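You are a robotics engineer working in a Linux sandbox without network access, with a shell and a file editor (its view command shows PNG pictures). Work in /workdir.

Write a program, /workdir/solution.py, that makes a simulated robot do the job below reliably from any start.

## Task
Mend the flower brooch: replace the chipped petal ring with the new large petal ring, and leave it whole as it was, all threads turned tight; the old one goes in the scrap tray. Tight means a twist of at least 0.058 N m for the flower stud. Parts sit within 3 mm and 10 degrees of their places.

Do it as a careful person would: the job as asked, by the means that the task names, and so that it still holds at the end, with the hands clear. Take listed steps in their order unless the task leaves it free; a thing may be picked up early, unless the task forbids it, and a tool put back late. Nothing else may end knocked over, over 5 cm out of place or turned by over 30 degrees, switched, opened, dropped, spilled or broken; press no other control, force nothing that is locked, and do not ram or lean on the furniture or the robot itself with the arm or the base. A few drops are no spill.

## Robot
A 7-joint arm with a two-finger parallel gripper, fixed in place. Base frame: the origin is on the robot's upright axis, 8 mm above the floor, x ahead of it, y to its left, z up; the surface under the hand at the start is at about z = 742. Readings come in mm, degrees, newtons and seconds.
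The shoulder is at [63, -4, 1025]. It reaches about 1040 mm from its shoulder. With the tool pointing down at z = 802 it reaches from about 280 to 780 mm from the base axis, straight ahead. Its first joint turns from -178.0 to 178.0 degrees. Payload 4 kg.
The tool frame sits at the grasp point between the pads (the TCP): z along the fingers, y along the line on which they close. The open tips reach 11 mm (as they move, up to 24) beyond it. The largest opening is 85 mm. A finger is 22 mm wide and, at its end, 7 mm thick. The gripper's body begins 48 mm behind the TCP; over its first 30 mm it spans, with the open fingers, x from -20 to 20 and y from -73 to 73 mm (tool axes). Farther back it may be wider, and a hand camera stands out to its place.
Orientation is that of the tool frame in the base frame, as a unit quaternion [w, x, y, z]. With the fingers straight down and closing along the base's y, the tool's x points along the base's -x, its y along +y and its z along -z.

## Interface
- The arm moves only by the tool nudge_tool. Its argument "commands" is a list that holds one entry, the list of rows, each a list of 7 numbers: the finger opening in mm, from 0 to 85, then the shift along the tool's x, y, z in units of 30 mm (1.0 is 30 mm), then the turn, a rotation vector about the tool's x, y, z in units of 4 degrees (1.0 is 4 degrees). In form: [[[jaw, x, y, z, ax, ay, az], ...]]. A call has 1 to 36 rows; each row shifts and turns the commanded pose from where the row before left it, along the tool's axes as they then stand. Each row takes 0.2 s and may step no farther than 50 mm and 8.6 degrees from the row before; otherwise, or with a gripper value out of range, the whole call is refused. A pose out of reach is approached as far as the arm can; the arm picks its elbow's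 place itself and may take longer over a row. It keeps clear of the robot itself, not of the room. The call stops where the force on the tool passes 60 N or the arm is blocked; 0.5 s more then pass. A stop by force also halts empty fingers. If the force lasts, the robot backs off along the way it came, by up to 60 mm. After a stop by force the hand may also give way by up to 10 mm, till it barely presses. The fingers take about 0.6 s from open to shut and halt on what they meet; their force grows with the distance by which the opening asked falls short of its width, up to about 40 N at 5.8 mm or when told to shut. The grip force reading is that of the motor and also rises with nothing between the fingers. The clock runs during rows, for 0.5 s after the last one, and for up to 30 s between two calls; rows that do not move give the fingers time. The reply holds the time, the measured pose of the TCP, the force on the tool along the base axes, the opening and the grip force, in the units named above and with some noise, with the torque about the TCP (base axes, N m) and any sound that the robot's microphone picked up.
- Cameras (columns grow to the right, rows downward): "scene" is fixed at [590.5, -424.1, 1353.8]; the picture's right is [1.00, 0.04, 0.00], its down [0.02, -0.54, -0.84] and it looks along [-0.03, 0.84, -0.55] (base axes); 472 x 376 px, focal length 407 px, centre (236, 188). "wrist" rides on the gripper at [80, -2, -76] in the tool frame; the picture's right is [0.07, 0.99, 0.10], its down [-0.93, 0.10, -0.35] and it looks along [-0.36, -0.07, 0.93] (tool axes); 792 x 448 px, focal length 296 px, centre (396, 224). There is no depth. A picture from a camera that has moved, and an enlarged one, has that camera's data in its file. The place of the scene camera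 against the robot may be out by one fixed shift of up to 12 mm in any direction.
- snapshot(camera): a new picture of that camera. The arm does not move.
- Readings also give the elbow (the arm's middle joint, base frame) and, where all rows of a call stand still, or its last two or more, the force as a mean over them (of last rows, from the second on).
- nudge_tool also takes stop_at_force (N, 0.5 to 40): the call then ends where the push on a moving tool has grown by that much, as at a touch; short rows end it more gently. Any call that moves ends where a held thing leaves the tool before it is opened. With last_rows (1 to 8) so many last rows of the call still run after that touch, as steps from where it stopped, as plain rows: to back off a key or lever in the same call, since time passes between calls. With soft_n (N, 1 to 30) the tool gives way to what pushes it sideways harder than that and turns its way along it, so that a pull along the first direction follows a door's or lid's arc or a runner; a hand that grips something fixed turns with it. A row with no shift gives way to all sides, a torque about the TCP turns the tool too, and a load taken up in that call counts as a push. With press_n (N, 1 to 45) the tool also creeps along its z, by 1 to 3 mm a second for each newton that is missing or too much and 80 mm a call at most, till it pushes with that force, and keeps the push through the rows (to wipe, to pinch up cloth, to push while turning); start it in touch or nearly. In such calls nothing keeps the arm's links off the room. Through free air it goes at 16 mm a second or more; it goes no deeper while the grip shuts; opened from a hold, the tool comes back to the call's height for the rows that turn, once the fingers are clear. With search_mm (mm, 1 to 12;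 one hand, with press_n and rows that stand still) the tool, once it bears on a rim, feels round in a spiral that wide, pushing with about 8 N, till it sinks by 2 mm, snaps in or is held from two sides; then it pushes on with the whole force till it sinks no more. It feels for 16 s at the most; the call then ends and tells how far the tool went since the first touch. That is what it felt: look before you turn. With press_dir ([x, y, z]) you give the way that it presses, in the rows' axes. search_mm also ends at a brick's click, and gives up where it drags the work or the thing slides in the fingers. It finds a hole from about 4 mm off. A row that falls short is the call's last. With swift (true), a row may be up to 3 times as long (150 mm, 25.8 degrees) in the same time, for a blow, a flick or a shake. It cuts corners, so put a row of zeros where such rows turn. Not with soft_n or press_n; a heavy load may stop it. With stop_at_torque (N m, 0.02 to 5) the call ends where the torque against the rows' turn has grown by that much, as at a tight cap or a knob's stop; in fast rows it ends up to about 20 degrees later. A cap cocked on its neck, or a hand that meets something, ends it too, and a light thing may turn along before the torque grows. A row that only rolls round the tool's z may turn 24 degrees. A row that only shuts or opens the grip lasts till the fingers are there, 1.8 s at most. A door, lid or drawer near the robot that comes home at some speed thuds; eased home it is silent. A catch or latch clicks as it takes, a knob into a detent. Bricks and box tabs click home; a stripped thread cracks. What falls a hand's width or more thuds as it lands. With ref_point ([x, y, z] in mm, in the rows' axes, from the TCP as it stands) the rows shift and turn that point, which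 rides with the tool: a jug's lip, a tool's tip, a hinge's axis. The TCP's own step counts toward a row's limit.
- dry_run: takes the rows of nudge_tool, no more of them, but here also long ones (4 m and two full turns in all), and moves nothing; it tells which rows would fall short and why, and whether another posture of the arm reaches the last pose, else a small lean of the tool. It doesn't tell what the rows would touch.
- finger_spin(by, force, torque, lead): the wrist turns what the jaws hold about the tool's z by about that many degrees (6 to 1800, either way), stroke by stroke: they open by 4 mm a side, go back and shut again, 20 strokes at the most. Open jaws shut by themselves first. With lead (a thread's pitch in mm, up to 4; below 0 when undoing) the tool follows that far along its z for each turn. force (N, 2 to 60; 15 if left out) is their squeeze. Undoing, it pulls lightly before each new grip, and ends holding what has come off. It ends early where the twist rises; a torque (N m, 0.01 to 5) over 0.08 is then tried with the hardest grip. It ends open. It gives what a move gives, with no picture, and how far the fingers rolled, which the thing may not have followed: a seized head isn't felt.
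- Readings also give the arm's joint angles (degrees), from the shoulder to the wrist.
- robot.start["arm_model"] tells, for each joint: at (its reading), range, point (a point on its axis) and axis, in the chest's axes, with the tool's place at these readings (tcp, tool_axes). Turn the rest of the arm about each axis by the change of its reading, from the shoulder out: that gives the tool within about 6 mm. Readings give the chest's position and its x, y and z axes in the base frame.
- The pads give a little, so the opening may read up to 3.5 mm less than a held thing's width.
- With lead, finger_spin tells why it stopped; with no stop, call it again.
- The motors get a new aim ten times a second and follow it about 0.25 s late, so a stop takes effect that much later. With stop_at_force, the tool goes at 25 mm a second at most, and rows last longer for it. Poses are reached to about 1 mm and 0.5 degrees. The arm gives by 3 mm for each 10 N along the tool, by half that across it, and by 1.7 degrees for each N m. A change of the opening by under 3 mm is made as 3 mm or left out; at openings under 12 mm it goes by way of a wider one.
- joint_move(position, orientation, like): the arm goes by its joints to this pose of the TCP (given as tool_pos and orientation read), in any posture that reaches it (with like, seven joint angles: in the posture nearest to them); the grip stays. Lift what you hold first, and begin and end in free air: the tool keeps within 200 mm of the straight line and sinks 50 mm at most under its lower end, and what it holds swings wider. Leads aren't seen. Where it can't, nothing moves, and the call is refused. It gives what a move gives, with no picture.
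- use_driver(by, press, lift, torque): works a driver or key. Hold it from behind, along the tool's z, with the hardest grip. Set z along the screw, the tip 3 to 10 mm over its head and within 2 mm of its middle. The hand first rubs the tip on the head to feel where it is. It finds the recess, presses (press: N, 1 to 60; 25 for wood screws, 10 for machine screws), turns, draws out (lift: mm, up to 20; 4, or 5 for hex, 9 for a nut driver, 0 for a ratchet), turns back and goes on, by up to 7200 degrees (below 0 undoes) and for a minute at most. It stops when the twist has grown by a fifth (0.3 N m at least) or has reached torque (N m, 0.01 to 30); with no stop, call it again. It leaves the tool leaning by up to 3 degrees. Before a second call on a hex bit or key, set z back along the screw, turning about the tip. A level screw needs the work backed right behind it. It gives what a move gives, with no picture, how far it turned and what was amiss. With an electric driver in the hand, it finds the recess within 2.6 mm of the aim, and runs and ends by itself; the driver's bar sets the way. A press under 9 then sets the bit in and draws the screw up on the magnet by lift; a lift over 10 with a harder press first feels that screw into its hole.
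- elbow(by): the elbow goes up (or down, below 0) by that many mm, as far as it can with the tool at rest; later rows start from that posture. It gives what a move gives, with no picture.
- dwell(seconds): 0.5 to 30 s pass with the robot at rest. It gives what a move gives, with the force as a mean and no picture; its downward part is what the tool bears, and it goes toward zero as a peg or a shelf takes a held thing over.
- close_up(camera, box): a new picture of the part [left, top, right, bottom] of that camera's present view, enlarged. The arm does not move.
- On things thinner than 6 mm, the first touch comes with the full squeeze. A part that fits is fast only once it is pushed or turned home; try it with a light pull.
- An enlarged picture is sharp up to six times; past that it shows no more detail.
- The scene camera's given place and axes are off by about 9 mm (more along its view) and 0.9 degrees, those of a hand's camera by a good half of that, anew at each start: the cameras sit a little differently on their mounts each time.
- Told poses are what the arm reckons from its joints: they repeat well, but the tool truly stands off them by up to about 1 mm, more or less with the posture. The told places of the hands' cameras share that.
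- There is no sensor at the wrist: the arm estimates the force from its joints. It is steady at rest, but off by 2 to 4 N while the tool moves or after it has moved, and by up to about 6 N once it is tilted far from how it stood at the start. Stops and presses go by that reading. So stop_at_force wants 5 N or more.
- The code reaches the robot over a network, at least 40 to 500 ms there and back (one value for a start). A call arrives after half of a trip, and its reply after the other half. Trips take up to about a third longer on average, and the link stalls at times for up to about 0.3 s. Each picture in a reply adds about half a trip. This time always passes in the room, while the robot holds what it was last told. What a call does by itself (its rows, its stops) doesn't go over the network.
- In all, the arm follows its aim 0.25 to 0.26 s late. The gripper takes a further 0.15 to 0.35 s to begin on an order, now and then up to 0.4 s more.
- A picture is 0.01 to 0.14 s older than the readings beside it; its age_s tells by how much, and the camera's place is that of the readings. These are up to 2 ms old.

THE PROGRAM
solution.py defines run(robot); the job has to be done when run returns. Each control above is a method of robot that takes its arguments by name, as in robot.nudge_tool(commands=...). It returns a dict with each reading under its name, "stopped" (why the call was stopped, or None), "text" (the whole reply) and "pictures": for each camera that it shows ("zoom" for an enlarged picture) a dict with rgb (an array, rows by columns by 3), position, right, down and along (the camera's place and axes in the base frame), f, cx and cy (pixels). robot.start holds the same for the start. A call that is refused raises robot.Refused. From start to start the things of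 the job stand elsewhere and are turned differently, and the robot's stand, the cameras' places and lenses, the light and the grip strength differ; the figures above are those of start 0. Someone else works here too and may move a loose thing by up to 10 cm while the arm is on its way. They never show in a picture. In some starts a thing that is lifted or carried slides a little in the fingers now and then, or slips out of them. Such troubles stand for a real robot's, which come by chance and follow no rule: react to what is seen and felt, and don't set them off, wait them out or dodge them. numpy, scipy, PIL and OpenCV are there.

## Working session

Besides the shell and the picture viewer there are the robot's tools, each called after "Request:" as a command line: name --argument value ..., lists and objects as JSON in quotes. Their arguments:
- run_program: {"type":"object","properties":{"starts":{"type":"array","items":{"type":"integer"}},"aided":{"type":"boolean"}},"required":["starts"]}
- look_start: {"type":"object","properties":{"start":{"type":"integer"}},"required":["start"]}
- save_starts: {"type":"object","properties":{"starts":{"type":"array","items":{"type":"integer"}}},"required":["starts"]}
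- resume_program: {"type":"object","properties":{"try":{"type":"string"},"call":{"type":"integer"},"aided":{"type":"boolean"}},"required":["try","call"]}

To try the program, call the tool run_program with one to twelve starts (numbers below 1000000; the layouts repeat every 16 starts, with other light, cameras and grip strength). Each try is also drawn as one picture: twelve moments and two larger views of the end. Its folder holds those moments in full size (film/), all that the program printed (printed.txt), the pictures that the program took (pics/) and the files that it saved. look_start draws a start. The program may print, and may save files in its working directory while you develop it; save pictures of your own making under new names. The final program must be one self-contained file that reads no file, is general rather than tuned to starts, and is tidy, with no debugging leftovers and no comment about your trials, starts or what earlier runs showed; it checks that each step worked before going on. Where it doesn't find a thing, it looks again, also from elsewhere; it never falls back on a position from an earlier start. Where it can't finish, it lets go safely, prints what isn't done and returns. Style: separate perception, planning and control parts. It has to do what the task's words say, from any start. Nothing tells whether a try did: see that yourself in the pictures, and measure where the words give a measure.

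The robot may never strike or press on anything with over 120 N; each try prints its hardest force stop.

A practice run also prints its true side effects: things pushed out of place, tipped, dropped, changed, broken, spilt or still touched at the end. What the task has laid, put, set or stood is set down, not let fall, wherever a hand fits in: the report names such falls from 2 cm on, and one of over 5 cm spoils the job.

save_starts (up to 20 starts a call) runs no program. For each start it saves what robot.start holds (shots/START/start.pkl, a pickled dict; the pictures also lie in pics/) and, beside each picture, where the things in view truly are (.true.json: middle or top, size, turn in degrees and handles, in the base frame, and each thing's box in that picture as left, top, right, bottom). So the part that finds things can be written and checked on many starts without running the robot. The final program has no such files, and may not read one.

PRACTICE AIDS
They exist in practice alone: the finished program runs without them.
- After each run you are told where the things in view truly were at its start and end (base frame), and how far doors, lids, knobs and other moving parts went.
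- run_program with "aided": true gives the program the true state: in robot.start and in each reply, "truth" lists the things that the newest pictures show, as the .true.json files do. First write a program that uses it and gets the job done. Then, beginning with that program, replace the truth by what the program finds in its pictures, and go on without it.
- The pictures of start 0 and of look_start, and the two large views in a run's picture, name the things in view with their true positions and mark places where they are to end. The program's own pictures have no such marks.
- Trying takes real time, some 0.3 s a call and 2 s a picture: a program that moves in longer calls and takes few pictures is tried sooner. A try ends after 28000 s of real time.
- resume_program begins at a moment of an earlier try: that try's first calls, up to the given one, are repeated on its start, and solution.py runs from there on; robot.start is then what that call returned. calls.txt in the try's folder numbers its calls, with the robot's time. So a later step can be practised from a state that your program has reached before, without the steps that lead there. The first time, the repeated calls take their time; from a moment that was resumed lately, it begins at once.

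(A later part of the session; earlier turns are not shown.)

```bash
cd /workdir && awk 'length>120' src/*.py; diff -r src old/src_v5 && echo same; cat dev/build.sh; sh dev/build.sh final; wc -l solution.py; python -c "import ast;ast.parse(open('solution.py').read())"; grep -n -i "truth\|open(\|pickle\|imwrite\|\.save" solution.py
```

```text
same
cd /workdir; if [ "$1" = final ]; then cat src/*.py > solution.py; else cat src/*.py dev/harness.py $1 > solution.py; fi; python3 -m py_compile solution.py && wc -l solution.py; rm -rf __pycache__
1714 solution.py
1714 solution.py
```

```bash
cd /workdir && sed -n 1,620p solution.py
```

```text
"""Mend the flower brooch: swap its chipped petal ring for the new one.

Lengths are in mm, angles in degrees, and places in the base frame unless said otherwise.
"""
import functools
import itertools
import math
from dataclasses import dataclass, field, replace
from typing import Callable

import cv2
import numpy as np
from scipy.optimize import least_squares
from scipy.spatial.transform import Rotation


class Setback(Exception):
    """A step did not work."""


TROUBLES = (Setback, ValueError, cv2.error)     # the last two come of pictures that make no sense


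# --------------------------------------------------------------------------- geometry

UP = np.array([0.0, 0.0, 1.0])


def unit(v):
    return v / np.maximum(np.linalg.norm(v, axis=-1, keepdims=True), 1e-9)


def wrap(angle, period=360.0):
    return (angle + period / 2) % period - period / 2


def heading(angle):
    return np.array([math.cos(math.radians(angle)), math.sin(math.radians(angle)), 0.0])


def bearing(v):
    return math.degrees(math.atan2(v[1], v[0]))


def at_height(point, z):
    return np.array([point[0], point[1], z], float)


def level_distance(a, b):
    return np.linalg.norm((np.asarray(a) - np.asarray(b))[..., :2], axis=-1)


def turn(vector):
    """Rotation matrix of a rotation vector in degrees."""
    return cv2.Rodrigues(np.radians(np.asarray(vector, float)))[0]


def turn_vector(matrix):
    return Rotation.from_matrix(matrix).as_rotvec(degrees=True)


@dataclass
class Pose:
    """A frame: its origin and its axes (columns) in the parent frame."""
    p: np.ndarray
    R: np.ndarray

    def __matmul__(self, other):
        return Pose(self.p + self.R @ other.p, self.R @ other.R)

    def inverse(self):
        return Pose(-self.R.T @ self.p, self.R.T)

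    def apply(self, points):
        return np.asarray(points) @ self.R.T + self.p

    def shifted(self, by):
        return Pose(self.p + by, self.R)

    def backed(self, distance):
        """Drawn back along its own z axis."""
        return self.shifted(-distance * self.R[:, 2])

    def nudged(self, numbers):
        """Shifted by numbers[:3] and turned about its origin by numbers[3:6]."""
        return Pose(self.p + numbers[:3], turn(numbers[3:6]) @ self.R)

    def rolled(self, angle):
        return Pose(self.p, self.R @ turn(angle * UP))

    def swung(self, vector, pivot):
        return Pose(pivot + turn(vector) @ (self.p - pivot), turn(vector) @ self.R)

    def gap_to(self, other):
        """The shift and the turn that lead to another pose."""
        return other.p - self.p, turn_vector(other.R @ self.R.T)

    def near(self, other, distance, angle):
        shift, twist = self.gap_to(other)
        return np.linalg.norm(shift) < distance and np.linalg.norm(twist) < angle

    @property
    def tilt(self):
        return math.degrees(math.acos(np.clip(self.R[2, 2], -1, 1)))

    @property
    def yaw(self):
        return bearing(self.R[:, 0])


def upright(point, yaw=0.0):
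    return Pose(np.array(point, float), turn([0, 0, yaw]))


UPSIDE_DOWN = Pose(np.zeros(3), turn([180, 0, 0]))


# --------------------------------------------------------------------------- perception: shapes
# Every piece gives its contour as seen from an eye (points and tangents) and tells which
# points it hides from that eye.

def circle_points(count):
    angles = (np.arange(count) + 0.5) * 2 * np.pi / count
    return np.cos(angles)[:, None], np.sin(angles)[:, None]


class Lobe:
    """An ellipsoid that points away from the z axis: a petal, a leaf or a dome."""

    def __init__(self, angle, radius, height, rise, half_axes, count=28):
        self.centre = radius * heading(angle) + height * UP
        self.stretch = turn([0, 0, angle]) @ turn([0, -rise, 0]) @ np.diag(half_axes)
        self.shrink = np.linalg.inv(self.stretch)
        self.count = count

    def contour(self, eye):
        e = self.shrink @ (eye - self.centre)
        u = unit(np.cross(e, [1.0, 0.01, 0.0]))
        v = np.cross(unit(e), u)
        cos, sin = circle_points(self.count)
        points = e / (e @ e) + math.sqrt(1 - 1 / (e @ e)) * (cos * u + sin * v)
        return points @ self.stretch.T + self.centre, (cos * v - sin * u) @ self.stretch.T

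    def hides(self, points, eye):
        start = (points - self.centre) @ self.shrink.T
        ray = unit((eye - points) @ self.shrink.T)
        nearest = start + np.maximum(-np.sum(start * ray, 1), 0)[:, None] * ray
        return np.sum(nearest ** 2, 1) < 0.98


class Rim:
    """A level circle round the z axis."""

    def __init__(self, radius, height, count=32):
        cos, sin = circle_points(count)
        self.points = np.hstack([radius * cos, radius * sin, np.full_like(cos, height)])
        self.tangents = np.hstack([-sin, cos, 0 * cos])

    def contour(self, eye):
        return self.points, self.tangents

    def hides(self, points, eye):
        return np.zeros(len(points), bool)


class Frame(Rim):
    """The straight sides of a level rectangle."""

    def __init__(self, length, width, height, count=20):
        steps = np.linspace(-0.8, 0.8, count)[:, None]
        sides = [(heading(a), heading(a + 90)) for a in (0, 90, 180, 270)]
        square = np.vstack([out + steps * along for out, along in sides])
        self.points = square * [length / 2, width / 2, 0] + height * UP
        self.tangents = np.vstack([np.tile(along, (count, 1)) for _, along in sides])


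class Barrel:
    """A cylinder round the z axis; its contour is its two sides."""

    def __init__(self, radius, low, high, count=0):
        self.radius, self.low, self.high, self.count = radius, low, high, count

    def contour(self, eye):
        spread = math.degrees(math.acos(min(1.0, self.radius / max(math.hypot(*eye[:2]), 1e-6))))
        heights = np.linspace(self.low, self.high, self.count + 2)[1:-1, None] * UP
        points = np.vstack([self.radius * heading(bearing(eye) + s) + heights for s in (-spread, spread)])
        return points, np.tile(UP, (len(points), 1))

    def hides(self, points, eye):
        ray = eye - points + 1e-9
        span = np.sort((np.array([self.low + 0.05, self.high - 0.05]) - points[:, 2:]) / ray[:, 2:], axis=1)
        along = -np.sum(points[:, :2] * ray[:, :2], 1) / np.sum(ray[:, :2] ** 2, 1)
        along = np.clip(along, np.maximum(span[:, 0], 0), span[:, 1])
        gap = np.linalg.norm(points[:, :2] + along[:, None] * ray[:, :2], axis=1)
        return (span[:, 1] > 0) & (gap < self.radius - 0.05)


class Lathe:
    """A convex, turned solid, given as (radius, height) from its foot up."""

    def __init__(self, *profile, count=72):
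        self.radii, self.heights = np.transpose(profile)
        self.surface, self.count = np.vstack([Rim(radius, height, 60).points for radius, height in profile]), count

    def contour(self, eye):
        u = unit(np.cross(eye, [1.0, 0.01, 0.0]))
        rays = (self.surface - eye) @ np.column_stack([u, np.cross(unit(eye), u), unit(eye)])
        corners = cv2.convexHull((rays[:, :2] / rays[:, 2:]).astype(np.float32), returnPoints=False).ravel()
        loop = self.surface[np.append(corners, corners[0])]
        sides = np.diff(loop, axis=0)
        way = np.r_[0, np.cumsum(np.linalg.norm(np.cross(sides, eye), axis=1))]
        part, side = np.modf(np.interp((np.arange(self.count) + 0.5) / self.count, way / way[-1], np.arange(len(way))))
        side = side.astype(int)
        return loop[side] + part[:, None] * sides[side], sides[side]

    def hides(self, points, eye):
        probes = points + np.reshape([0.3, 0.8, 1.6, 3, 5, 8, 12], (-1, 1, 1)) * unit(eye - points)
        radii = np.interp(probes[..., 2], self.heights, self.radii, left=0, right=0)
        return np.any(np.hypot(probes[..., 0], probes[..., 1]) < radii - 0.03, axis=0)


def outline(shape, eye, cover=()):
    """The contour of a shape (a list of pieces) that neither it nor `cover` hides."""
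    points, tangents = (np.vstack(a) for a in zip(*(piece.contour(eye) for piece in shape)))
    hidden = np.any([piece.hides(points, eye) for piece in (*shape, *cover)], axis=0)
    return points[~hidden], unit(tangents[~hidden])


# --------------------------------------------------------------------------- perception: pictures

class View:
    """A picture with its camera; `blinds` are boxes in the frame `tool` that block its sight."""

    def __init__(self, picture, correction=None, tool=None, blinds=()):
        self.rgb = np.ascontiguousarray(picture["rgb"], np.uint8)
        self.f = picture["f"]
        self.centre = np.array([picture["cx"], picture["cy"]]) - 0.5
        axes = np.array([picture[k] for k in ("right", "down", "along")], float).T
        self.told = Pose(np.array(picture["position"], float), Rotation.from_matrix(axes).as_matrix())
        self.camera = self.told @ correction if correction else self.told
        self.tool, self.blinds = tool, blinds
        lab = cv2.cvtColor(self.rgb.astype(np.float32) / 255, cv2.COLOR_RGB2Lab)
        self.lab = cv2.GaussianBlur(lab, (0, 0), 0.9)

    def project(self, points, camera=None):
        local = (camera or self.camera).inverse().apply(points)
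        return self.f * local[..., :2] / np.maximum(local[..., 2:], 1e-3) + self.centre

    def on_level(self, pixel, z):
        ray = self.camera.R @ np.append((np.asarray(pixel) - self.centre) / self.f, 1)
        return self.camera.p + ray * (z - self.camera.p[2]) / ray[2]

    def pixels_per_mm(self, point):
        return self.f / max(self.camera.inverse().apply(point)[2], 1.0)

    def colours(self, pixels):
        grid = np.asarray(pixels, np.float32).reshape(len(pixels), -1, 2)
        values = cv2.remap(self.lab, grid, None, cv2.INTER_LINEAR, borderMode=cv2.BORDER_REPLICATE)
        return values.reshape(*np.shape(pixels)[:-1], 3)

    def sees(self, points):
        """Which points lie in the picture and not behind the hand."""
        pixels = self.project(points)
        seen = np.all((pixels > 2) & (pixels < np.array(self.rgb.shape[1::-1]) - 3), axis=-1)
        if self.tool is not None:
            to_tool = self.tool.inverse()
            eye = to_tool.apply(self.camera.p)
            rays = to_tool.apply(points) - eye + 1e-9
            for low, high in self.blinds:
                a, b = (low - eye) / rays, (high - eye) / rays
                enter, leave = np.minimum(a, b).max(-1), np.maximum(a, b).min(-1)
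                seen &= (enter > leave) | (enter > 1) | (leave < 0)
        return seen


def tip_reach(opening):
    """How far the finger tips stand beyond the TCP."""
    return math.sqrt(57.5 ** 2 - (opening / 2 - 5.5) ** 2) - 33.0


def hand_boxes(opening):
    """Boxes in the tool frame round the pads, the finger links and the gripper's body."""
    half, tip = opening / 2, tip_reach(opening)
    boxes = [([-38, -45, -150], [38, 45, -48])]
    for near, far, width, front in ((half - 0.3, half + 8, 11.7, tip + 0.7), (half + 3, half + 20, 14, tip - 13),
                                    (half + 3, 75, 20, tip - 36)):
        boxes += [([-width, near, -60], [width, far, front]), ([-width, -far, -60], [width, -near, front])]
    return np.array(boxes, float)


class Map:
    """A view laid flat on a level plane: a square round `middle`, `step` mm to a cell."""

    def __init__(self, view, middle, radius, step):
        self.step, half = step, int(radius / step)
        x, y = np.meshgrid(*[np.arange(-half, half + 1) * step] * 2)
        self.points = middle + np.stack([x, y, 0 * x], -1)
        self.seen = view.sees(self.points)
        smooth = cv2.GaussianBlur(view.lab, (0, 0), min(0.4 * step * view.pixels_per_mm(middle), 5))
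        self.lab = cv2.remap(smooth, view.project(self.points).astype(np.float32), None, cv2.INTER_LINEAR,
                             borderMode=cv2.BORDER_REPLICATE)


def gradients(lab):
    return (cv2.Sobel(lab, cv2.CV_32F, *order, scale=1 / 8) for order in ((1, 0), (0, 1)))


def edge_field(lab, seen, spread):
    """Edge directions as doubled angles (cos, sin); their length is near 1 at every clear edge."""
    gx, gy = gradients(lab)
    cos, sin, power = (cv2.GaussianBlur(a.sum(2), (0, 0), spread)
                       for a in (gx * gx - gy * gy, 2 * gx * gy, gx * gx + gy * gy))
    floor = 4 * np.median(power[seen]) + 0.1 if seen.any() else 1.0
    return (np.stack([cos, sin], -1) * (seen / (power + floor))[..., None]).astype(np.float32)


def doubled_normals(tangents):
    x, y = unit(tangents).T
    return np.stack([y * y - x * x, -2 * x * y], -1)


@dataclass
class Model:
    """A shape at its present size, with the pieces of other things that stand in front of it."""
    shape: list
    size: float = 1.0
    cover: tuple = ()

    def contour(self, view, pose):
        """The visible contour in the model's own frame."""
        points, tangents = outline(self.shape, pose.inverse().apply(view.camera.p) / self.size, self.cover)
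        seen = view.sees(pose.apply(points * self.size))
        return points[seen] * self.size, tangents[seen]


def peaks(scores, count, spacing):
    """The highest values of an array that lie `spacing` cells apart, with their cells."""
    scores = scores.astype(np.float32)
    for _ in range(count):
        row, column = np.unravel_index(scores.argmax(), scores.shape)
        yield float(scores[row, column]), (row, column)
        cv2.circle(scores, (int(column), int(row)), int(spacing), float(scores.min()), -1)


def best_first(hits):
    return sorted(hits, key=lambda hit: -hit[0])


def search(view, model, poses, radius, step=0.6, count=1):
    """Slides poses that lie over one another sideways by up to `radius`; gives the best (score, pose)."""
    found, maps, eye = [], {}, view.camera.p
    for pose in poses:
        points, tangents = outline(model.shape, pose.inverse().apply(eye) / model.size, model.cover)
        points = pose.apply(points * model.size)
        z = 3 * round(points[:, 2].mean() / 3)
        flat, ahead = (eye + (p - eye) * (z - eye[2]) / (p - eye)[:, 2:]
                       for p in (points, points + tangents @ pose.R.T))
        cells = np.round((flat - pose.p)[:, :2] / step).clip(-150, 150).astype(int)
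        half = np.abs(cells).max()
        if z not in maps:
            plane = Map(view, at_height(pose.p, z), radius + half * step, step)
            maps[z] = plane, edge_field(plane.lab, plane.seen, 1.0), level_distance(plane.points, pose.p) < radius
        plane, edges, allowed = maps[z]
        kernel = np.zeros((2 * half + 1, 2 * half + 1, 2), np.float32)
        np.add.at(kernel, (cells[:, 1] + half, cells[:, 0] + half), doubled_normals((ahead - flat)[:, :2]))
        scores = sum(cv2.filter2D(edges[..., k], -1, kernel[..., k], borderType=cv2.BORDER_CONSTANT) for k in (0, 1))
        found += [(score, Pose(at_height(plane.points[cell], pose.p[2]), pose.R))
                  for score, cell in peaks(scores * allowed / len(cells), count, 15 / step)]
    best = []
    for score, pose in best_first(found):
        if len(best) < count and all(level_distance(pose.p, other.p) > 15 for _, other in best):
            best.append((score, pose))
    return best


def nearest_edges(view, points, tangents, reach):
    """Looks across the contour for edges: their pixels, normals (mm per pixel) and weights."""
    pixels = view.project(points)
    along = unit(view.project(points + 0.1 * tangents) - pixels)
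    across = along[:, ::-1] * [1, -1]
    density = view.pixels_per_mm(points.mean(0))
    span = max(3, round(reach * density))
    steps = np.arange(-span - 2, span + 3)
    lines = pixels[:, None] + steps[:, None] * across[:, None]
    profiles = np.mean([view.colours(lines + s * density * along[:, None]) for s in (-0.3, 0, 0.3)], axis=0)
    slope = np.linalg.norm(profiles[:, 2:] - profiles[:, :-2], axis=2) / 2
    before, middle, after = slope[:, :-2], slope[:, 1:-1], slope[:, 2:]
    merit = middle * (middle >= np.maximum(before, after)) * np.exp(-(steps[2:-2] / span) ** 2)
    pick = np.arange(len(points)), merit.argmax(1)
    shift = 0.5 * (before - after)[pick] / np.minimum((before + after - 2 * middle)[pick], -1e-6)
    offsets = steps[2:-2][pick[1]] + np.clip(shift, -0.5, 0.5)
    return pixels + offsets[:, None] * across, across / density, merit[pick] ** 2 / (merit[pick] ** 2 + 3)


def adjust(sightings, place, spreads, reaches, start=None):
    """Finds the numbers that lay models on the edges in their views.

    `sightings` holds (view, model) pairs; place(numbers, i) gives the camera, the pose and the
    change of size for sighting i; `spreads` tells how far from 0 each number may lie.
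    """
    numbers = np.zeros(len(spreads)) if start is None else np.array(start, float)
    for reach in reaches:
        normal = np.diag(1 / np.square(spreads))
        pull = normal @ numbers
        for i, (view, model) in enumerate(sightings):
            view.camera, pose, size = place(numbers, i)
            points, tangents = model.contour(view, pose)
            if len(points) < 8:
                continue
            edges, across, weights = nearest_edges(view, pose.apply(points * size), tangents @ pose.R.T, reach)

            def misfit(values):
                camera, pose, size = place(values, i)
                return np.sum((view.project(pose.apply(points * size), camera) - edges) * across, 1)

            errors = misfit(numbers)
            slopes = np.array([(misfit(numbers + d) - errors) / 0.01 for d in 0.01 * np.eye(len(numbers))])
            weighted = slopes * weights / (1 + (errors / (0.3 * reach)) ** 2) / 0.25 ** 2
            normal, pull = normal + weighted @ slopes.T, pull + weighted @ errors
        numbers = numbers - np.linalg.solve(normal, pull)
    return numbers


def fit(views, model, pose, spreads, grain=0.6):
    """The pose near the given one at which the model fits all views."""
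    numbers = adjust([(view, model) for view in views], lambda n, i: (views[i].camera, pose.nudged(n), 1.0),
                     spreads, grain * np.array([3, 3, 2.5, 2.5, 1.7, 1.7, 1.2, 1.2]))
    return pose.nudged(numbers)


@functools.lru_cache(8)
def picture_edges(view, spread):
    return edge_field(view.lab, np.ones(view.lab.shape[:2], bool), spread)


def agreement(view, model, pose):
    """From 0 to 1: how much of the model's contour lies along edges of the picture."""
    points, tangents = model.contour(view, pose)
    if len(points) < 20:
        return 0.0
    pixels = view.project(pose.apply(points))
    edges = picture_edges(view, max(0.7, round(0.6 * view.pixels_per_mm(pose.p)) / 4))
    columns, rows = np.round(pixels).astype(int).T
    wanted = doubled_normals(view.project(pose.apply(points + 0.1 * tangents)) - pixels)
    return float(np.mean(np.sum(edges[rows, columns] * wanted, 1)))


def coverage(view, model, pose):
    """From 0 to 1: how much of the detail within a convex model's silhouette lies along its contour."""
    pixels = np.round(view.project(pose.apply(model.contour(view, pose)[0]))).astype(np.int32)
    left, top, width, height = cv2.boundingRect(pixels)
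    inside, along = np.zeros((2, height, width), np.uint8)
    cv2.fillConvexPoly(inside, cv2.convexHull(pixels) - np.int32([left, top]), 1)
    for x, y in pixels.tolist():
        cv2.circle(along, (x - left, y - top), round(0.6 * view.pixels_per_mm(pose.p)), 1, -1)
    gx, gy = gradients(view.lab[top:top + height, left:left + width])
    detail = np.sum(gx * gx + gy * gy, -1) * inside
    return float(np.sum(detail * along) / (np.sum(detail) + 1e-6))


# --------------------------------------------------------------------------- perception: the things

def chroma(lab):
    return np.hypot(lab[..., 1], lab[..., 2])


def hue(lab):
    return np.degrees(np.arctan2(lab[..., 2], lab[..., 1]))


def tinted(middle, spread, strength):
    """A test for colours of about this hue."""
    return lambda lab: (np.abs(wrap(hue(lab) - middle)) < spread) & (chroma(lab) > strength)


def is_pale(lab):
    return (chroma(lab) < 30) & (lab[..., 0] > 25)


def is_gold(lab):
    return tinted(88, 52, 12)(lab) | (lab[..., 0] > 95)


is_red, is_green = tinted(22, 42, 15), tinted(145, 30, 20)


def wreath(radius, height, count):
    return np.array([radius * heading(a) + height * UP for a in np.arange(count) * 360 / count])


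@dataclass(eq=False)
class Part:
    """A part of the brooch at its usual size, with its origin in its middle."""
    name: str
    shape: list
    radius: float
    height: float
    width: float        # between the pads
    seat: float         # how high over the desk its middle sits in the brooch
    colour: Callable
    skin: np.ndarray    # points that show this colour
    pinch: tuple = ()   # how wide two petals are, and how far from the middle
    grain: float = 0.6  # how finely it is searched for
    upset: float = 180  # its tilt when it has fallen over
    balance: float = 92  # the tilt from which it still drops on its foot
    doubt: tuple = (0.47, 0.67)   # likenesses under these are not the part; over them, surely so


PETAL = 45.0
PETALS = np.arange(0, 360, PETAL)
LARGE_SHAPE = [*(Lobe(a, 15.93, 0.9, 18.8, [11.45, 8.19, 1.2]) for a in PETALS),
               Rim(5.95, 3.75, 24), Rim(2.35, 2.8, 12), Barrel(6.75, -5.3, 2.8)]
SMALL_SHAPE = [*(Lobe(a, 11.8, 1.2, 18.1, [6.8, 5.6, 1.6]) for a in PETALS),
               Rim(6.69, 2.85, 24), Rim(2.41, 3.0, 12), Barrel(7.2, -3.8, 2.4)]
STUD_SHAPE = [Lathe((5.66, -8.3), (7.22, -6.2), (7.22, 3.45), (6.56, 5.76), (3.4, 7.85), (0, 8.2)),
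              Rim(2.96, -8.3, 20), Rim(5.66, -8.3, 32), Rim(7.22, 3.25, 20), Rim(6.56, 5.76, 40)]
STUD_BEADS = [Rim(7.25, height, 60) for height in (2.7, 3.3, 3.9)]

OLD_RING = Part("chipped petal ring", LARGE_SHAPE, 27.0, 10.6, 50.5, 69.1, is_red, wreath(14, 0.5, 24), (29.4, 16))
NEW_RING = replace(OLD_RING, name="new petal ring")
SMALL_RING = Part("small petal ring", SMALL_SHAPE, 18.3, 7.6, 34.2, 76.6, is_pale, wreath(12.5, 2, 24), (20.5, 11.6))
STUD = Part("flower stud", STUD_SHAPE, 7.2, 16.3, 14.1, 88.55, is_gold, wreath(3.5, 5.5, 24),
            grain=0.3, upset=88, balance=33, doubt=(0.5, 0.68))
PARTS = (OLD_RING, NEW_RING, SMALL_RING, STUD)

POST_TOP = 87.1
LEAVES, CLAMP = (-25, -155), 90
VISE_SHAPE = [Rim(50.05, 11.8, 96), *(Lobe(a, 23.1, 59.3, 0, [15.2, 7.6, 1.0], 40) for a in LEAVES),
              Rim(12.5, 62.75), Barrel(12.5, 60, 62.75), Barrel(20, 12, 52)]
VISE_ARMS = (LEAVES[0], 61), (LEAVES[1], 61), (CLAMP, 50)     # what juts out from it: bearing and height
ARM_OUTLINE = (17, -24), (17, 24), (25, -18), (25, 18), (33, -10), (33, 10), (38, 0), (44, 0)
VISE_TOPS = np.vstack([*(wreath(r, z, 48) for r, z in ((50, 7), (40, 7), (30, 7), (20, 32), (20, 52))),
                       *(r * heading(arm + a) + z * UP for arm, z in VISE_ARMS for r, a in ARM_OUTLINE)])
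BLOSSOM_COVER = (Barrel(26, 69, 74),)
STUD_COVER = (Barrel(8, -3, 20),)
SMALL_RING_COVER = (Barrel(19, 3, 12), Barrel(8, -5, 28))
TRAY_SIZE, TRAY_FLOOR = (115, 95.5, 21), 4.0
HOLDER_SIZE, HOLDER_PIN = (86, 86, 11), 20.0
ROUGH_DESK = 742.0


@dataclass
class Bench:
    """What is known of the things on the desk."""
    size: float
    vise: Pose
    tray: Pose = None
    holder: Pose = None
    places: dict = field(default_factory=dict)
    mishaps: list = field(default_factory=list)   # poses of the hand at which a step failed
    lost: Part = None       # a part that has left the fingers and not been seen since
    hemmed: Part = None     # a part that the fingers could not get round
    thread: str = "tight"   # how the stud sits: tight, loose or jammed

    @property
    def desk(self):
        return self.vise.p[2]

    def model(self, part):
        return Model(part.shape, self.size)

    def seat(self, part):
        return self.vise.shifted(part.seat * self.size * UP)

    def foot(self, part, place):
        """The height of the lowest point of a part."""
        hull = np.vstack([wreath(part.radius, part.height / 2, 24), wreath(7, -part.height / 2, 24)])
        return place.apply(hull * self.size)[:, 2].min()

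    def at_post(self, place):
        return level_distance(place.p, self.vise.p) < 4 and place.p[2] > self.desk + 55

    def on_post(self, part):
        return part in self.places and self.at_post(self.places[part])

    def in_tray(self, part, wholly=False):
        """Whether the middle of a part, or all of it, lies within the tray's walls."""
        place = self.places.get(part)
        inside = np.array(TRAY_SIZE) * [0.5, 0.5, 1] - ([part.radius, part.radius, 5] if wholly else [8, 8, -5])
        return bool(place and self.tray and np.all(np.abs(self.tray.inverse().apply(place.p)) < inside))

    def move_vise(self, vise):
        for part in list(filter(self.on_post, PARTS)):
            self.places[part] = vise @ self.vise.inverse() @ self.places[part]
        self.vise = vise

    def move_tray(self, tray):
        for part in list(filter(self.in_tray, PARTS)):
            self.places[part] = self.places[part].shifted(tray.p - self.tray.p)
        self.tray = tray


# --------------------------------------------------------------------------- perception: finding things

FROM_AFAR = 0.12    # how much less alike a part may look in a distant view
WIDE_SIGHT = 380.0  # how far round the hand a whole wrist picture is searched


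def in_reach(point):
    return 230 < math.hypot(*point[:2]) < 860


def share(view, points, colour):
    """The share of these points that the view shows in this colour."""
    return float(np.mean(colour(view.colours(view.project(points))) & view.sees(points)))


def blueness(view, vise):
    """How much bluer or greener than grey the foot of a vise at this pose shows."""
    return -np.percentile(view.colours(view.project(vise.apply(wreath(40, 12, 24))))[:, 1:].sum(1), 35)


def vise_feet(view):
    """Places on the desk that look like the round, blue foot of the vise, the likeliest first."""
    poses = [upright(view.on_level(view.centre, ROUGH_DESK + dz)) for dz in (0, 12)]
    hits = [(score + 0.015 * min(blueness(view, pose), 25), pose.p)
            for score, pose in search(view, Model(VISE_SHAPE[:1]), poses, 650, 2.5, 12)]
    return [point for score, point in best_first(hits) if score > 0.5 and in_reach(point)]
```

Request:
run_program --starts '[1016,1017,1018,1019,1020,1021,1022,1023,1024,1025,1026,1027]'

```text
start 1016: the program ran to its end; ended at 765 s after 276 calls; force stops 0; side effects: none; picture: runs/051_start1016/film.png
truly, at the start (base frame, mm): brooch vise middle [445.0, 297.0, 787.0], turned -12.0 degrees; large petal ring middle [648.0, 165.0, 748.0], turned -80.0 degrees; small petal ring middle [445.0, 297.0, 820.0], turned -12.0 degrees; flower stud middle [445.0, 297.0, 832.0], turned -12.0 degrees; chipped petal ring middle [445.0, 297.0, 812.0], turned -12.0 degrees; brooch scrap top [349.0, 428.0, 747.0], turned -17.0 degrees; scrap tray middle [349.0, 428.0, 753.0], turned -17.0 degrees
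truly, at the end (base frame, mm): brooch vise middle [445.0, 298.0, 787.0], turned -12.0 degrees; large petal ring middle [445.0, 297.0, 812.0], turned -57.0 degrees; small petal ring middle [445.0, 297.0, 820.0], turned -12.0 degrees; flower stud middle [445.0, 298.0, 832.0], turned 35.0 degrees; chipped petal ring middle [349.0, 429.0, 752.0], turned 107.0 degrees; brooch scrap top [349.0, 428.0, 747.0], turned -17.0 degrees; scrap tray middle [349.0, 428.0, 753.0], turned -17.0 degrees; petal holder middle [655.0, 262.0, 751.0], turned -47.0 degrees
truly, parts that move: label printer print button slides from 0 (shut) to 2 (open) mm: -0 at the start, -0 to -0 on the way, -0 at the end; label printer power button slides from 0 (shut) to 2 (open) mm: -0 at the start, -0 to -0 on the way, -0 at the end; label printer lid turns from 0 (shut) to 100 (open) degrees: -0 at the start, -0 to -0 on the way, -0 at the end; code scanner power button slides from 0 (shut) to 2 (open) mm: -0 at the start, -0 to -0 on the way, -0 at the end
The brooch is mended and the chipped ring is in the scrap tray.

start 1017: the program ran to its end; ended at 1112 s after 361 calls; force stops 0; side effects: none; picture: runs/051_start1017/film.png
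truly, at the start (base frame, mm): brooch vise middle [488.0, 478.0, 787.0], turned -31.0 degrees; large petal ring middle [594.0, 212.0, 750.0], turned 142.0 degrees; small petal ring middle [488.0, 478.0, 819.0], turned -31.0 degrees; flower stud middle [488.0, 478.0, 830.0], turned -31.0 degrees; chipped petal ring middle [488.0, 478.0, 811.0], turned -31.0 degrees; brooch scrap top [343.0, 570.0, 748.0], turned -33.0 degrees; petal holder middle [650.0, 382.0, 752.0], turned -74.0 degrees; scrap tray middle [343.0, 570.0, 755.0], turned -33.0 degrees
truly, at the end (base frame, mm): brooch vise middle [489.0, 478.0, 787.0], turned -31.0 degrees; large petal ring middle [489.0, 478.0, 811.0], turned -165.0 degrees; small petal ring middle [490.0, 478.0, 819.0], turned -115.0 degrees; flower stud middle [489.0, 478.0, 830.0], turned -43.0 degrees; chipped petal ring middle [344.0, 569.0, 754.0], turned -67.0 degrees; brooch scrap top [343.0, 570.0, 748.0], turned -33.0 degrees; scrap tray middle [343.0, 570.0, 755.0], turned -33.0 degrees; petal holder middle [650.0, 382.0, 752.0], turned -74.0 degrees; label printer print button middle [689.0, 743.0, 832.0], slid to -0.0 (shut 0.0, open 2.0); leaflet middle [828.0, 606.0, 939.0], turned -43.0 degrees; label printer power button middle [639.0, 789.0, 832.0], slid to -0.0 (shut 0.0, open 2.0); label printer middle [677.0, 779.0, 787.0], turned -43.0 degrees; label printer lid middle [715.0, 819.0, 842.0], turned to -0.0 degrees (shut 0.0, open 100.0)
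truly, parts that move: label printer print button slides from 0 (shut) to 2 (open) mm: -0 at the start, -0 to -0 on the way, -0 at the end; label printer power button slides from 0 (shut) to 2 (open) mm: -0 at the start, -0 to -0 on the way, -0 at the end; label printer lid turns from 0 (shut) to 100 (open) degrees: -0 at the start, -0 to -0 on the way, -0 at the end; seal embosser handle turns from 0 (shut) to 18 (open) degrees: -0 at the start, -0 to -0 on the way, -0 at the end
Trying again: a part slipped from the fingers.
Trying again: a part slipped from the fingers.
The brooch is mended and the chipped ring is in the scrap tray.

start 1018: the program ran to its end; ended at 796 s after 250 calls; force stops 0; side effects: none; picture: runs/051_start1018/film.png
truly, at the start (base frame, mm): brooch vise middle [557.0, 324.0, 797.0], turned -4.0 degrees; large petal ring middle [649.0, 152.0, 769.0], turned -137.0 degrees; small petal ring middle [557.0, 324.0, 830.0], turned -4.0 degrees; flower stud middle [557.0, 324.0, 842.0], turned -164.0 degrees; chipped petal ring middle [557.0, 324.0, 822.0], turned -4.0 degrees; brooch scrap top [387.0, 395.0, 757.0], turned -82.0 degrees; petal holder middle [624.0, 167.0, 762.0], turned -61.0 degrees
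truly, at the end (base frame, mm): brooch vise middle [557.0, 324.0, 797.0], turned -4.0 degrees; large petal ring middle [557.0, 323.0, 822.0], turned -139.0 degrees; small petal ring middle [558.0, 323.0, 830.0], turned -4.0 degrees; flower stud middle [557.0, 324.0, 842.0], turned -12.0 degrees; chipped petal ring middle [387.0, 396.0, 763.0], turned 48.0 degrees; brooch scrap top [387.0, 395.0, 757.0], turned -82.0 degrees; petal holder middle [624.0, 167.0, 762.0], turned -61.0 degrees; scrap tray middle [387.0, 395.0, 764.0], turned -82.0 degrees; label printer print button middle [770.0, 558.0, 841.0], slid to -0.0 (shut 0.0, open 2.0); leaflet middle [898.0, 416.0, 948.0], turned -51.0 degrees; label printer power button middle [727.0, 611.0, 841.0], slid to -0.0 (shut 0.0, open 2.0); label printer middle [763.0, 595.0, 796.0], turned -51.0 degrees; label printer lid middle [806.0, 630.0, 851.0], turned to -0.0 degrees (shut 0.0, open 100.0); label roll middle [804.0, 629.0, 797.0], turned -141.0 degrees
truly, parts that move: label printer print button slides from 0 (shut) to 2 (open) mm: -0 at the start, -0 to -0 on the way, -0 at the end; label printer power button slides from 0 (shut) to 2 (open) mm: -0 at the start, -0 to -0 on the way, -0 at the end; label printer lid turns from 0 (shut) to 100 (open) degrees: -0 at the start, -0 to -0 on the way, -0 at the end
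The brooch is mended and the chipped ring is in the scrap tray.

start 1019: the program ran to its end; ended at 846 s after 273 calls; force stops 0; side effects: none; picture: runs/051_start1019/film.png
truly, at the start (base frame, mm): brooch vise middle [552.0, 254.0, 793.0], turned 1.0 degrees; large petal ring middle [738.0, 128.0, 765.0], turned 56.0 degrees; small petal ring middle [552.0, 254.0, 827.0], turned 1.0 degrees; flower stud middle [552.0, 254.0, 840.0], turned 112.0 degrees; chipped petal ring middle [552.0, 254.0, 819.0], turned 1.0 degrees; brooch scrap top [419.0, 399.0, 753.0], turned -41.0 degrees; petal holder middle [766.0, 157.0, 757.0], turned -78.0 degrees; scrap tray middle [419.0, 399.0, 759.0], turned -41.0 degrees
truly, at the end (base frame, mm): brooch vise middle [552.0, 254.0, 793.0], turned 2.0 degrees; large petal ring middle [552.0, 254.0, 819.0], turned 91.0 degrees; small petal ring middle [552.0, 254.0, 827.0], turned 1.0 degrees; flower stud middle [552.0, 254.0, 839.0], turned 67.0 degrees; chipped petal ring middle [418.0, 400.0, 758.0], turned -32.0 degrees; brooch scrap top [419.0, 399.0, 753.0], turned -41.0 degrees; scrap tray middle [419.0, 399.0, 759.0], turned -41.0 degrees; petal holder middle [766.0, 157.0, 757.0], turned -78.0 degrees; leaflet middle [942.0, 439.0, 943.0], turned -46.0 degrees
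truly, parts that move: label printer power button slides from 0 (shut) to 2 (open) mm: -0 at the start, -0 to -0 on the way, -0 at the end; label printer lid turns from 0 (shut) to 100 (open) degrees: -0 at the start, -0 to -0 on the way, -0 at the end; label printer print button slides from 0 (shut) to 2 (open) mm: -0 at the start, -0 to -0 on the way, -0 at the end; code scanner power button slides from 0 (shut) to 2 (open) mm: -0 at the start, -0 to -0 on the way, -0 at the end
The brooch is mended and the chipped ring is in the scrap tray.

start 1020: the program ran to its end; ended at 704 s after 256 calls; force stops 0; side effects: none; picture: runs/051_start1020/film.png
truly, at the start (base frame, mm): brooch vise middle [497.0, 170.0, 794.0], turned -92.0 degrees; large petal ring middle [603.0, 78.0, 767.0], turned 32.0 degrees; small petal ring middle [497.0, 170.0, 827.0], turned -92.0 degrees; flower stud middle [497.0, 170.0, 840.0], turned 85.0 degrees; chipped petal ring middle [497.0, 170.0, 820.0], turned -92.0 degrees; brooch scrap top [346.0, 380.0, 755.0], turned -29.0 degrees; petal holder middle [651.0, 74.0, 759.0], turned -51.0 degrees
truly, at the end (base frame, mm): brooch vise middle [497.0, 170.0, 794.0], turned -92.0 degrees; large petal ring middle [496.0, 170.0, 820.0], turned 43.0 degrees; small petal ring middle [496.0, 170.0, 827.0], turned -92.0 degrees; flower stud middle [497.0, 170.0, 839.0], turned -92.0 degrees; chipped petal ring middle [345.0, 380.0, 760.0], turned -67.0 degrees; brooch scrap top [346.0, 380.0, 755.0], turned -29.0 degrees; petal holder middle [651.0, 74.0, 759.0], turned -51.0 degrees; scrap tray middle [346.0, 380.0, 762.0], turned -29.0 degrees; leaflet middle [885.0, 339.0, 945.0], turned -50.0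 degrees
truly, parts that move: label printer print button slides from 0 (shut) to 2 (open) mm: -0 at the start, -0 to -0 on the way, -0 at the end; label printer power button slides from 0 (shut) to 2 (open) mm: -0 at the start, -0 to -0 on the way, -0 at the end; label printer lid turns from 0 (shut) to 100 (open) degrees: -0 at the start, -0 to -0 on the way, -0 at the end
The brooch is mended and the chipped ring is in the scrap tray.

start 1021: the program ran to its end; ended at 874 s after 278 calls; force stops 0; side effects: none; picture: runs/051_start1021/film.png
truly, at the start (base frame, mm): brooch vise middle [612.0, 333.0, 798.0], turned -18.0 degrees; large petal ring middle [676.0, 132.0, 769.0], turned -8.0 degrees; small petal ring middle [612.0, 333.0, 831.0], turned -18.0 degrees; flower stud middle [612.0, 333.0, 844.0], turned -18.0 degrees; chipped petal ring middle [612.0, 333.0, 824.0], turned -18.0 degrees; brooch scrap top [437.0, 470.0, 757.0], turned -26.0 degrees; petal holder middle [703.0, 181.0, 762.0], turned -74.0 degrees
truly, at the end (base frame, mm): brooch vise middle [611.0, 333.0, 798.0], turned -18.0 degrees; large petal ring middle [611.0, 333.0, 824.0], turned 26.0 degrees; small petal ring middle [611.0, 333.0, 831.0], turned -18.0 degrees; flower stud middle [611.0, 333.0, 844.0], turned -79.0 degrees; chipped petal ring middle [439.0, 470.0, 763.0], turned 98.0 degrees; brooch scrap top [437.0, 470.0, 757.0], turned -26.0 degrees; petal holder middle [703.0, 181.0, 762.0], turned -74.0 degrees; scrap tray middle [437.0, 470.0, 764.0], turned -26.0 degrees; label printer print button middle [843.0, 562.0, 841.0], slid to -0.0 (shut 0.0, open 2.0); leaflet middle [960.0, 406.0, 948.0], turned -52.0 degrees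; label printer power button middle [801.0, 616.0, 841.0], slid to -0.0 (shut 0.0, open 2.0); label printer middle [837.0, 600.0, 796.0], turned -52.0 degrees; label printer lid middle [881.0, 634.0, 851.0], turned to -0.0 degrees (shut 0.0, open 100.0)
truly, parts that move: label printer print button slides from 0 (shut) to 2 (open) mm: -0 at the start, -0 to -0 on the way, -0 at the end; label printer power button slides from 0 (shut) to 2 (open) mm: -0 at the start, -0 to -0 on the way, -0 at the end; label printer lid turns from 0 (shut) to 100 (open) degrees: -0 at the start, -0 to -0 on the way, -0 at the end; code scanner power button slides from 0 (shut) to 2 (open) mm: -0 at the start, -0 to -0 on the way, -0 at the end; seal embosser handle turns from 0 (shut) to 18 (open) degrees: -0 at the start, -0 to -0 on the way, -0 at the end
The brooch is mended and the chipped ring is in the scrap tray.

start 1022: the program ran to its end; ended at 821 s after 289 calls; force stops 0; side effects: none; picture: runs/051_start1022/film.png
truly, at the start (base frame, mm): brooch vise middle [558.0, 407.0, 791.0], turned -89.0 degrees; large petal ring middle [593.0, 219.0, 763.0], turned -155.0 degrees; small petal ring middle [558.0, 407.0, 824.0], turned -89.0 degrees; flower stud middle [558.0, 407.0, 837.0], turned 159.0 degrees; chipped petal ring middle [558.0, 407.0, 817.0], turned -89.0 degrees; brooch scrap top [345.0, 539.0, 751.0], turned -24.0 degrees; scrap tray middle [345.0, 539.0, 758.0], turned -24.0 degrees
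truly, at the end (base frame, mm): brooch vise middle [558.0, 407.0, 791.0], turned -88.0 degrees; large petal ring middle [558.0, 407.0, 816.0], turned -134.0 degrees; small petal ring middle [558.0, 407.0, 824.0], turned -88.0 degrees; flower stud middle [558.0, 407.0, 836.0], turned -49.0 degrees; chipped petal ring middle [346.0, 537.0, 756.0], turned -102.0 degrees; brooch scrap top [345.0, 539.0, 751.0], turned -24.0 degrees; petal holder middle [593.0, 185.0, 755.0], turned -12.0 degrees; label printer print button middle [751.0, 647.0, 835.0], slid to -0.0 (shut 0.0, open 2.0); scrap tray middle [345.0, 539.0, 758.0], turned -24.0 degrees; label printer power button middle [706.0, 698.0, 835.0], slid to -0.0 (shut 0.0, open 2.0); leaflet middle [892.0, 511.0, 942.0], turned -51.0 degrees; label printer middle [743.0, 684.0, 790.0], turned -48.0 degrees; label printer lid middle [784.0, 721.0, 845.0], turned to -0.0 degrees (shut 0.0, open 100.0); label roll middle [783.0, 720.0, 792.0], turned -138.0 degrees; tape roll middle [887.0, 579.0, 1230.0], turned -48.0 degrees
truly, parts that move: label printer print button slides from 0 (shut) to 2 (open) mm: -0 at the start, -0 to -0 on the way, -0 at the end; label printer power button slides from 0 (shut) to 2 (open) mm: -0 at the start, -0 to -0 on the way, -0 at the end; label printer lid turns from 0 (shut) to 100 (open) degrees: -0 at the start, -0 to -0 on the way, -0 at the end; code scanner power button slides from 0 (shut) to 2 (open) mm: -0 at the start, -0 to -0 on the way, -0 at the end; seal embosser handle turns from 0 (shut) to 18 (open) degrees: -0 at the start, -0 to -0 on the way, -0 at the end
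The brooch is mended and the chipped ring is in the scrap tray.

start 1023: the program ran to its end; ended at 843 s after 271 calls; force stops 0; side effects: none; picture: runs/051_start1023/film.png
truly, at the start (base frame, mm): brooch vise middle [492.0, 514.0, 796.0], turned -35.0 degrees; large petal ring middle [580.0, 375.0, 767.0], turned -68.0 degrees; small petal ring middle [492.0, 514.0, 829.0], turned -35.0 degrees; flower stud middle [492.0, 514.0, 842.0], turned -35.0 degrees; chipped petal ring middle [492.0, 514.0, 822.0], turned -35.0 degrees; brooch scrap top [334.0, 609.0, 755.0], turned -27.0 degrees; scrap tray middle [334.0, 609.0, 762.0], turned -27.0 degrees
truly, at the end (base frame, mm): brooch vise middle [492.0, 514.0, 796.0], turned -35.0 degrees; large petal ring middle [492.0, 514.0, 822.0], turned -35.0 degrees; small petal ring middle [492.0, 513.0, 829.0], turned -35.0 degrees; flower stud middle [492.0, 514.0, 842.0], turned -65.0 degrees; chipped petal ring middle [335.0, 610.0, 760.0], turned 52.0 degrees; brooch scrap top [334.0, 609.0, 755.0], turned -27.0 degrees; scrap tray middle [334.0, 609.0, 762.0], turned -27.0 degrees; petal holder middle [585.0, 355.0, 759.0], turned -34.0 degrees; label printer print button middle [674.0, 813.0, 838.0], slid to -0.0 (shut 0.0, open 2.0); leaflet middle [828.0, 682.0, 945.0], turned -38.0 degrees; label printer power button middle [621.0, 855.0, 839.0], slid to -0.0 (shut 0.0, open 2.0); label printer middle [659.0, 848.0, 793.0], turned -38.0 degrees
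truly, parts that move: label printer print button slides from 0 (shut) to 2 (open) mm: -0 at the start, -0 to -0 on the way, -0 at the end; label printer power button slides from 0 (shut) to 2 (open) mm: -0 at the start, -0 to -0 on the way, -0 at the end; label printer lid turns from 0 (shut) to 100 (open) degrees: -0 at the start, -0 to -0 on the way, -0 at the end; seal embosser handle turns from 0 (shut) to 18 (open) degrees: -0 at the start, -0 to -0 on the way, -0 at the end
The brooch is mended and the chipped ring is in the scrap tray.

start 1024: the program ran to its end; ended at 948 s after 284 calls; force stops 0; side effects: none; picture: runs/051_start1024/film.png
truly, at the start (base frame, mm): brooch vise middle [583.0, 285.0, 785.0], turned -34.0 degrees; large petal ring middle [731.0, 163.0, 758.0], turned -21.0 degrees; small petal ring middle [583.0, 285.0, 818.0], turned -34.0 degrees; flower stud middle [583.0, 285.0, 830.0], turned -179.0 degrees; chipped petal ring middle [583.0, 285.0, 810.0], turned -34.0 degrees; brooch scrap top [389.0, 402.0, 746.0], turned -59.0 degrees; petal holder middle [716.0, 181.0, 750.0], turned -22.0 degrees; scrap tray middle [389.0, 402.0, 753.0], turned -59.0 degrees
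truly, at the end (base frame, mm): brooch vise middle [583.0, 285.0, 785.0], turned -34.0 degrees; large petal ring middle [584.0, 285.0, 810.0], turned 11.0 degrees; small petal ring middle [584.0, 285.0, 817.0], turned -34.0 degrees; flower stud middle [583.0, 285.0, 829.0], turned -24.0 degrees; chipped petal ring middle [389.0, 404.0, 751.0], turned 97.0 degrees; brooch scrap top [389.0, 402.0, 746.0], turned -59.0 degrees; petal holder middle [716.0, 181.0, 750.0], turned -22.0 degrees; scrap tray middle [389.0, 402.0, 753.0], turned -59.0 degrees; leaflet middle [928.0, 444.0, 937.0], turned -46.0 degrees; label printer print button middle [798.0, 593.0, 830.0], slid to -0.0 (shut 0.0, open 2.0); label printer power button middle [749.0, 641.0, 830.0], slid to -0.0 (shut 0.0, open 2.0)
truly, parts that move: label printer print button slides from 0 (shut) to 2 (open) mm: -0 at the start, -0 to -0 on the way, -0 at the end; label printer power button slides from 0 (shut) to 2 (open) mm: -0 at the start, -0 to -0 on the way, -0 at the end; label printer lid turns from 0 (shut) to 100 (open) degrees: -0 at the start, -0 to -0 on the way, -0 at the end
The brooch is mended and the chipped ring is in the scrap tray.

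start 1025: the program ran to its end; ended at 881 s after 277 calls; force stops 0; side effects: none; picture: runs/051_start1025/film.png
truly, at the start (base frame, mm): brooch vise middle [501.0, 263.0, 802.0], turned -77.0 degrees; large petal ring middle [698.0, 138.0, 775.0], turned 53.0 degrees; small petal ring middle [501.0, 263.0, 836.0], turned -77.0 degrees; flower stud middle [501.0, 263.0, 848.0], turned -77.0 degrees; chipped petal ring middle [501.0, 263.0, 828.0], turned -77.0 degrees; brooch scrap top [383.0, 412.0, 762.0], turned -70.0 degrees; scrap tray middle [383.0, 412.0, 769.0], turned -70.0 degrees; petal holder middle [684.0, 149.0, 767.0], turned -25.0 degrees
truly, at the end (base frame, mm): brooch vise middle [502.0, 263.0, 802.0], turned -77.0 degrees; large petal ring middle [502.0, 264.0, 828.0], turned 59.0 degrees; small petal ring middle [502.0, 263.0, 836.0], turned -77.0 degrees; flower stud middle [502.0, 263.0, 848.0], turned -127.0 degrees; chipped petal ring middle [385.0, 415.0, 767.0], turned 42.0 degrees; brooch scrap top [383.0, 412.0, 762.0], turned -70.0 degrees; scrap tray middle [383.0, 412.0, 769.0], turned -70.0 degrees; petal holder middle [683.0, 149.0, 767.0], turned -25.0 degrees; label printer print button middle [752.0, 599.0, 846.0], slid to -0.0 (shut 0.0, open 2.0)
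truly, parts that move: label printer print button slides from 0 (shut) to 2 (open) mm: -0 at the start, -0 to -0 on the way, -0 at the end; label printer power button slides from 0 (shut) to 2 (open) mm: -0 at the start, -0 to -0 on the way, -0 at the end; label printer lid turns from 0 (shut) to 100 (open) degrees: -0 at the start, -0 to -0 on the way, -0 at the end; code scanner power button slides from 0 (shut) to 2 (open) mm: -0 at the start, -0 to -0 on the way, -0 at the end; seal embosser handle turns from 0 (shut) to 18 (open) degrees: -0 at the start, -0 to -0 on the way, -0 at the end
The brooch is mended and the chipped ring is in the scrap tray.

start 1026: the program ran to its end; ended at 856 s after 300 calls; force stops 0; side effects: none; picture: runs/051_start1026/film.png
truly, at the start (base frame, mm): brooch vise middle [505.0, 460.0, 797.0], turned -15.0 degrees; large petal ring middle [562.0, 294.0, 770.0], turned -41.0 degrees; small petal ring middle [505.0, 460.0, 829.0], turned -15.0 degrees; flower stud middle [505.0, 460.0, 841.0], turned 137.0 degrees; chipped petal ring middle [505.0, 460.0, 821.0], turned -15.0 degrees; brooch scrap top [235.0, 539.0, 758.0], turned -18.0 degrees; petal holder middle [563.0, 326.0, 762.0], turned -44.0 degrees; scrap tray middle [235.0, 539.0, 765.0], turned -18.0 degrees
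truly, at the end (base frame, mm): brooch vise middle [505.0, 460.0, 797.0], turned -16.0 degrees; large petal ring middle [505.0, 459.0, 821.0], turned -16.0 degrees; small petal ring middle [505.0, 459.0, 829.0], turned -16.0 degrees; flower stud middle [505.0, 460.0, 840.0], turned 52.0 degrees; chipped petal ring middle [235.0, 539.0, 763.0], turned -12.0 degrees; brooch scrap top [235.0, 539.0, 758.0], turned -18.0 degrees; petal holder middle [563.0, 326.0, 762.0], turned -44.0 degrees; leaflet middle [776.0, 604.0, 949.0], turned -41.0 degrees; label printer print button middle [642.0, 743.0, 842.0], slid to -0.0 (shut 0.0, open 2.0); scrap tray middle [235.0, 539.0, 765.0], turned -18.0 degrees; label printer power button middle [589.0, 787.0, 842.0], slid to -0.0 (shut 0.0, open 2.0); label printer middle [628.0, 778.0, 797.0], turned -40.0 degrees; label printer lid middle [664.0, 821.0, 852.0], turned to -0.0 degrees (shut 0.0, open 100.0); tape roll middle [785.0, 693.0, 1237.0], turned -41.0 degrees; label roll middle [663.0, 819.0, 797.0], turned -130.0 degrees
truly, parts that move: label printer power button slides from 0 (shut) to 2 (open) mm: -0 at the start, -0 to -0 on the way, -0 at the end; label printer lid turns from 0 (shut) to 100 (open) degrees: -0 at the start, -0 to -0 on the way, -0 at the end; code scanner power button slides from 0 (shut) to 2 (open) mm: -0 at the start, -0 to -0 on the way, -0 at the end; label printer print button slides from 0 (shut) to 2 (open) mm: -0 at the start, -0 to -0 on the way, -0 at the end
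The brooch is mended and the chipped ring is in the scrap tray.

start 1027: the program ran to its end; ended at 858 s after 283 calls; force stops 0; side effects: none; picture: runs/051_start1027/film.png
truly, at the start (base frame, mm): brooch vise middle [551.0, 179.0, 796.0], turned -81.0 degrees; large petal ring middle [659.0, 94.0, 758.0], turned -36.0 degrees; small petal ring middle [551.0, 179.0, 828.0], turned -81.0 degrees; flower stud middle [551.0, 179.0, 840.0], turned -81.0 degrees; chipped petal ring middle [551.0, 179.0, 821.0], turned -81.0 degrees; brooch scrap top [487.0, 372.0, 757.0], turned -31.0 degrees
truly, at the end (base frame, mm): brooch vise middle [551.0, 179.0, 796.0], turned -81.0 degrees; large petal ring middle [551.0, 179.0, 821.0], turned -36.0 degrees; small petal ring middle [551.0, 179.0, 828.0], turned -81.0 degrees; flower stud middle [551.0, 179.0, 840.0], turned -164.0 degrees; chipped petal ring middle [490.0, 371.0, 762.0], turned 83.0 degrees; brooch scrap top [487.0, 372.0, 757.0], turned -31.0 degrees; scrap tray middle [487.0, 372.0, 764.0], turned -31.0 degrees; petal holder middle [760.0, 62.0, 761.0], turned -40.0 degrees; leaflet middle [935.0, 293.0, 948.0], turned -54.0 degrees
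truly, parts that move: label printer power button slides from 0 (shut) to 2 (open) mm: -0 at the start, -0 to -0 on the way, -0 at the end; label printer lid turns from 0 (shut) to 100 (open) degrees: -0 at the start, -0 to -0 on the way, -0 at the end; label printer print button slides from 0 (shut) to 2 (open) mm: -0 at the start, -0 to -0 on the way, -0 at the end; code scanner power button slides from 0 (shut) to 2 (open) mm: -0 at the start, -0 to -0 on the way, -0 at the end; seal embosser handle turns from 0 (shut) to 18 (open) degrees: -0 at the start, -0 to -0 on the way, -0 at the end
The brooch is mended and the chipped ring is in the scrap tray.
```

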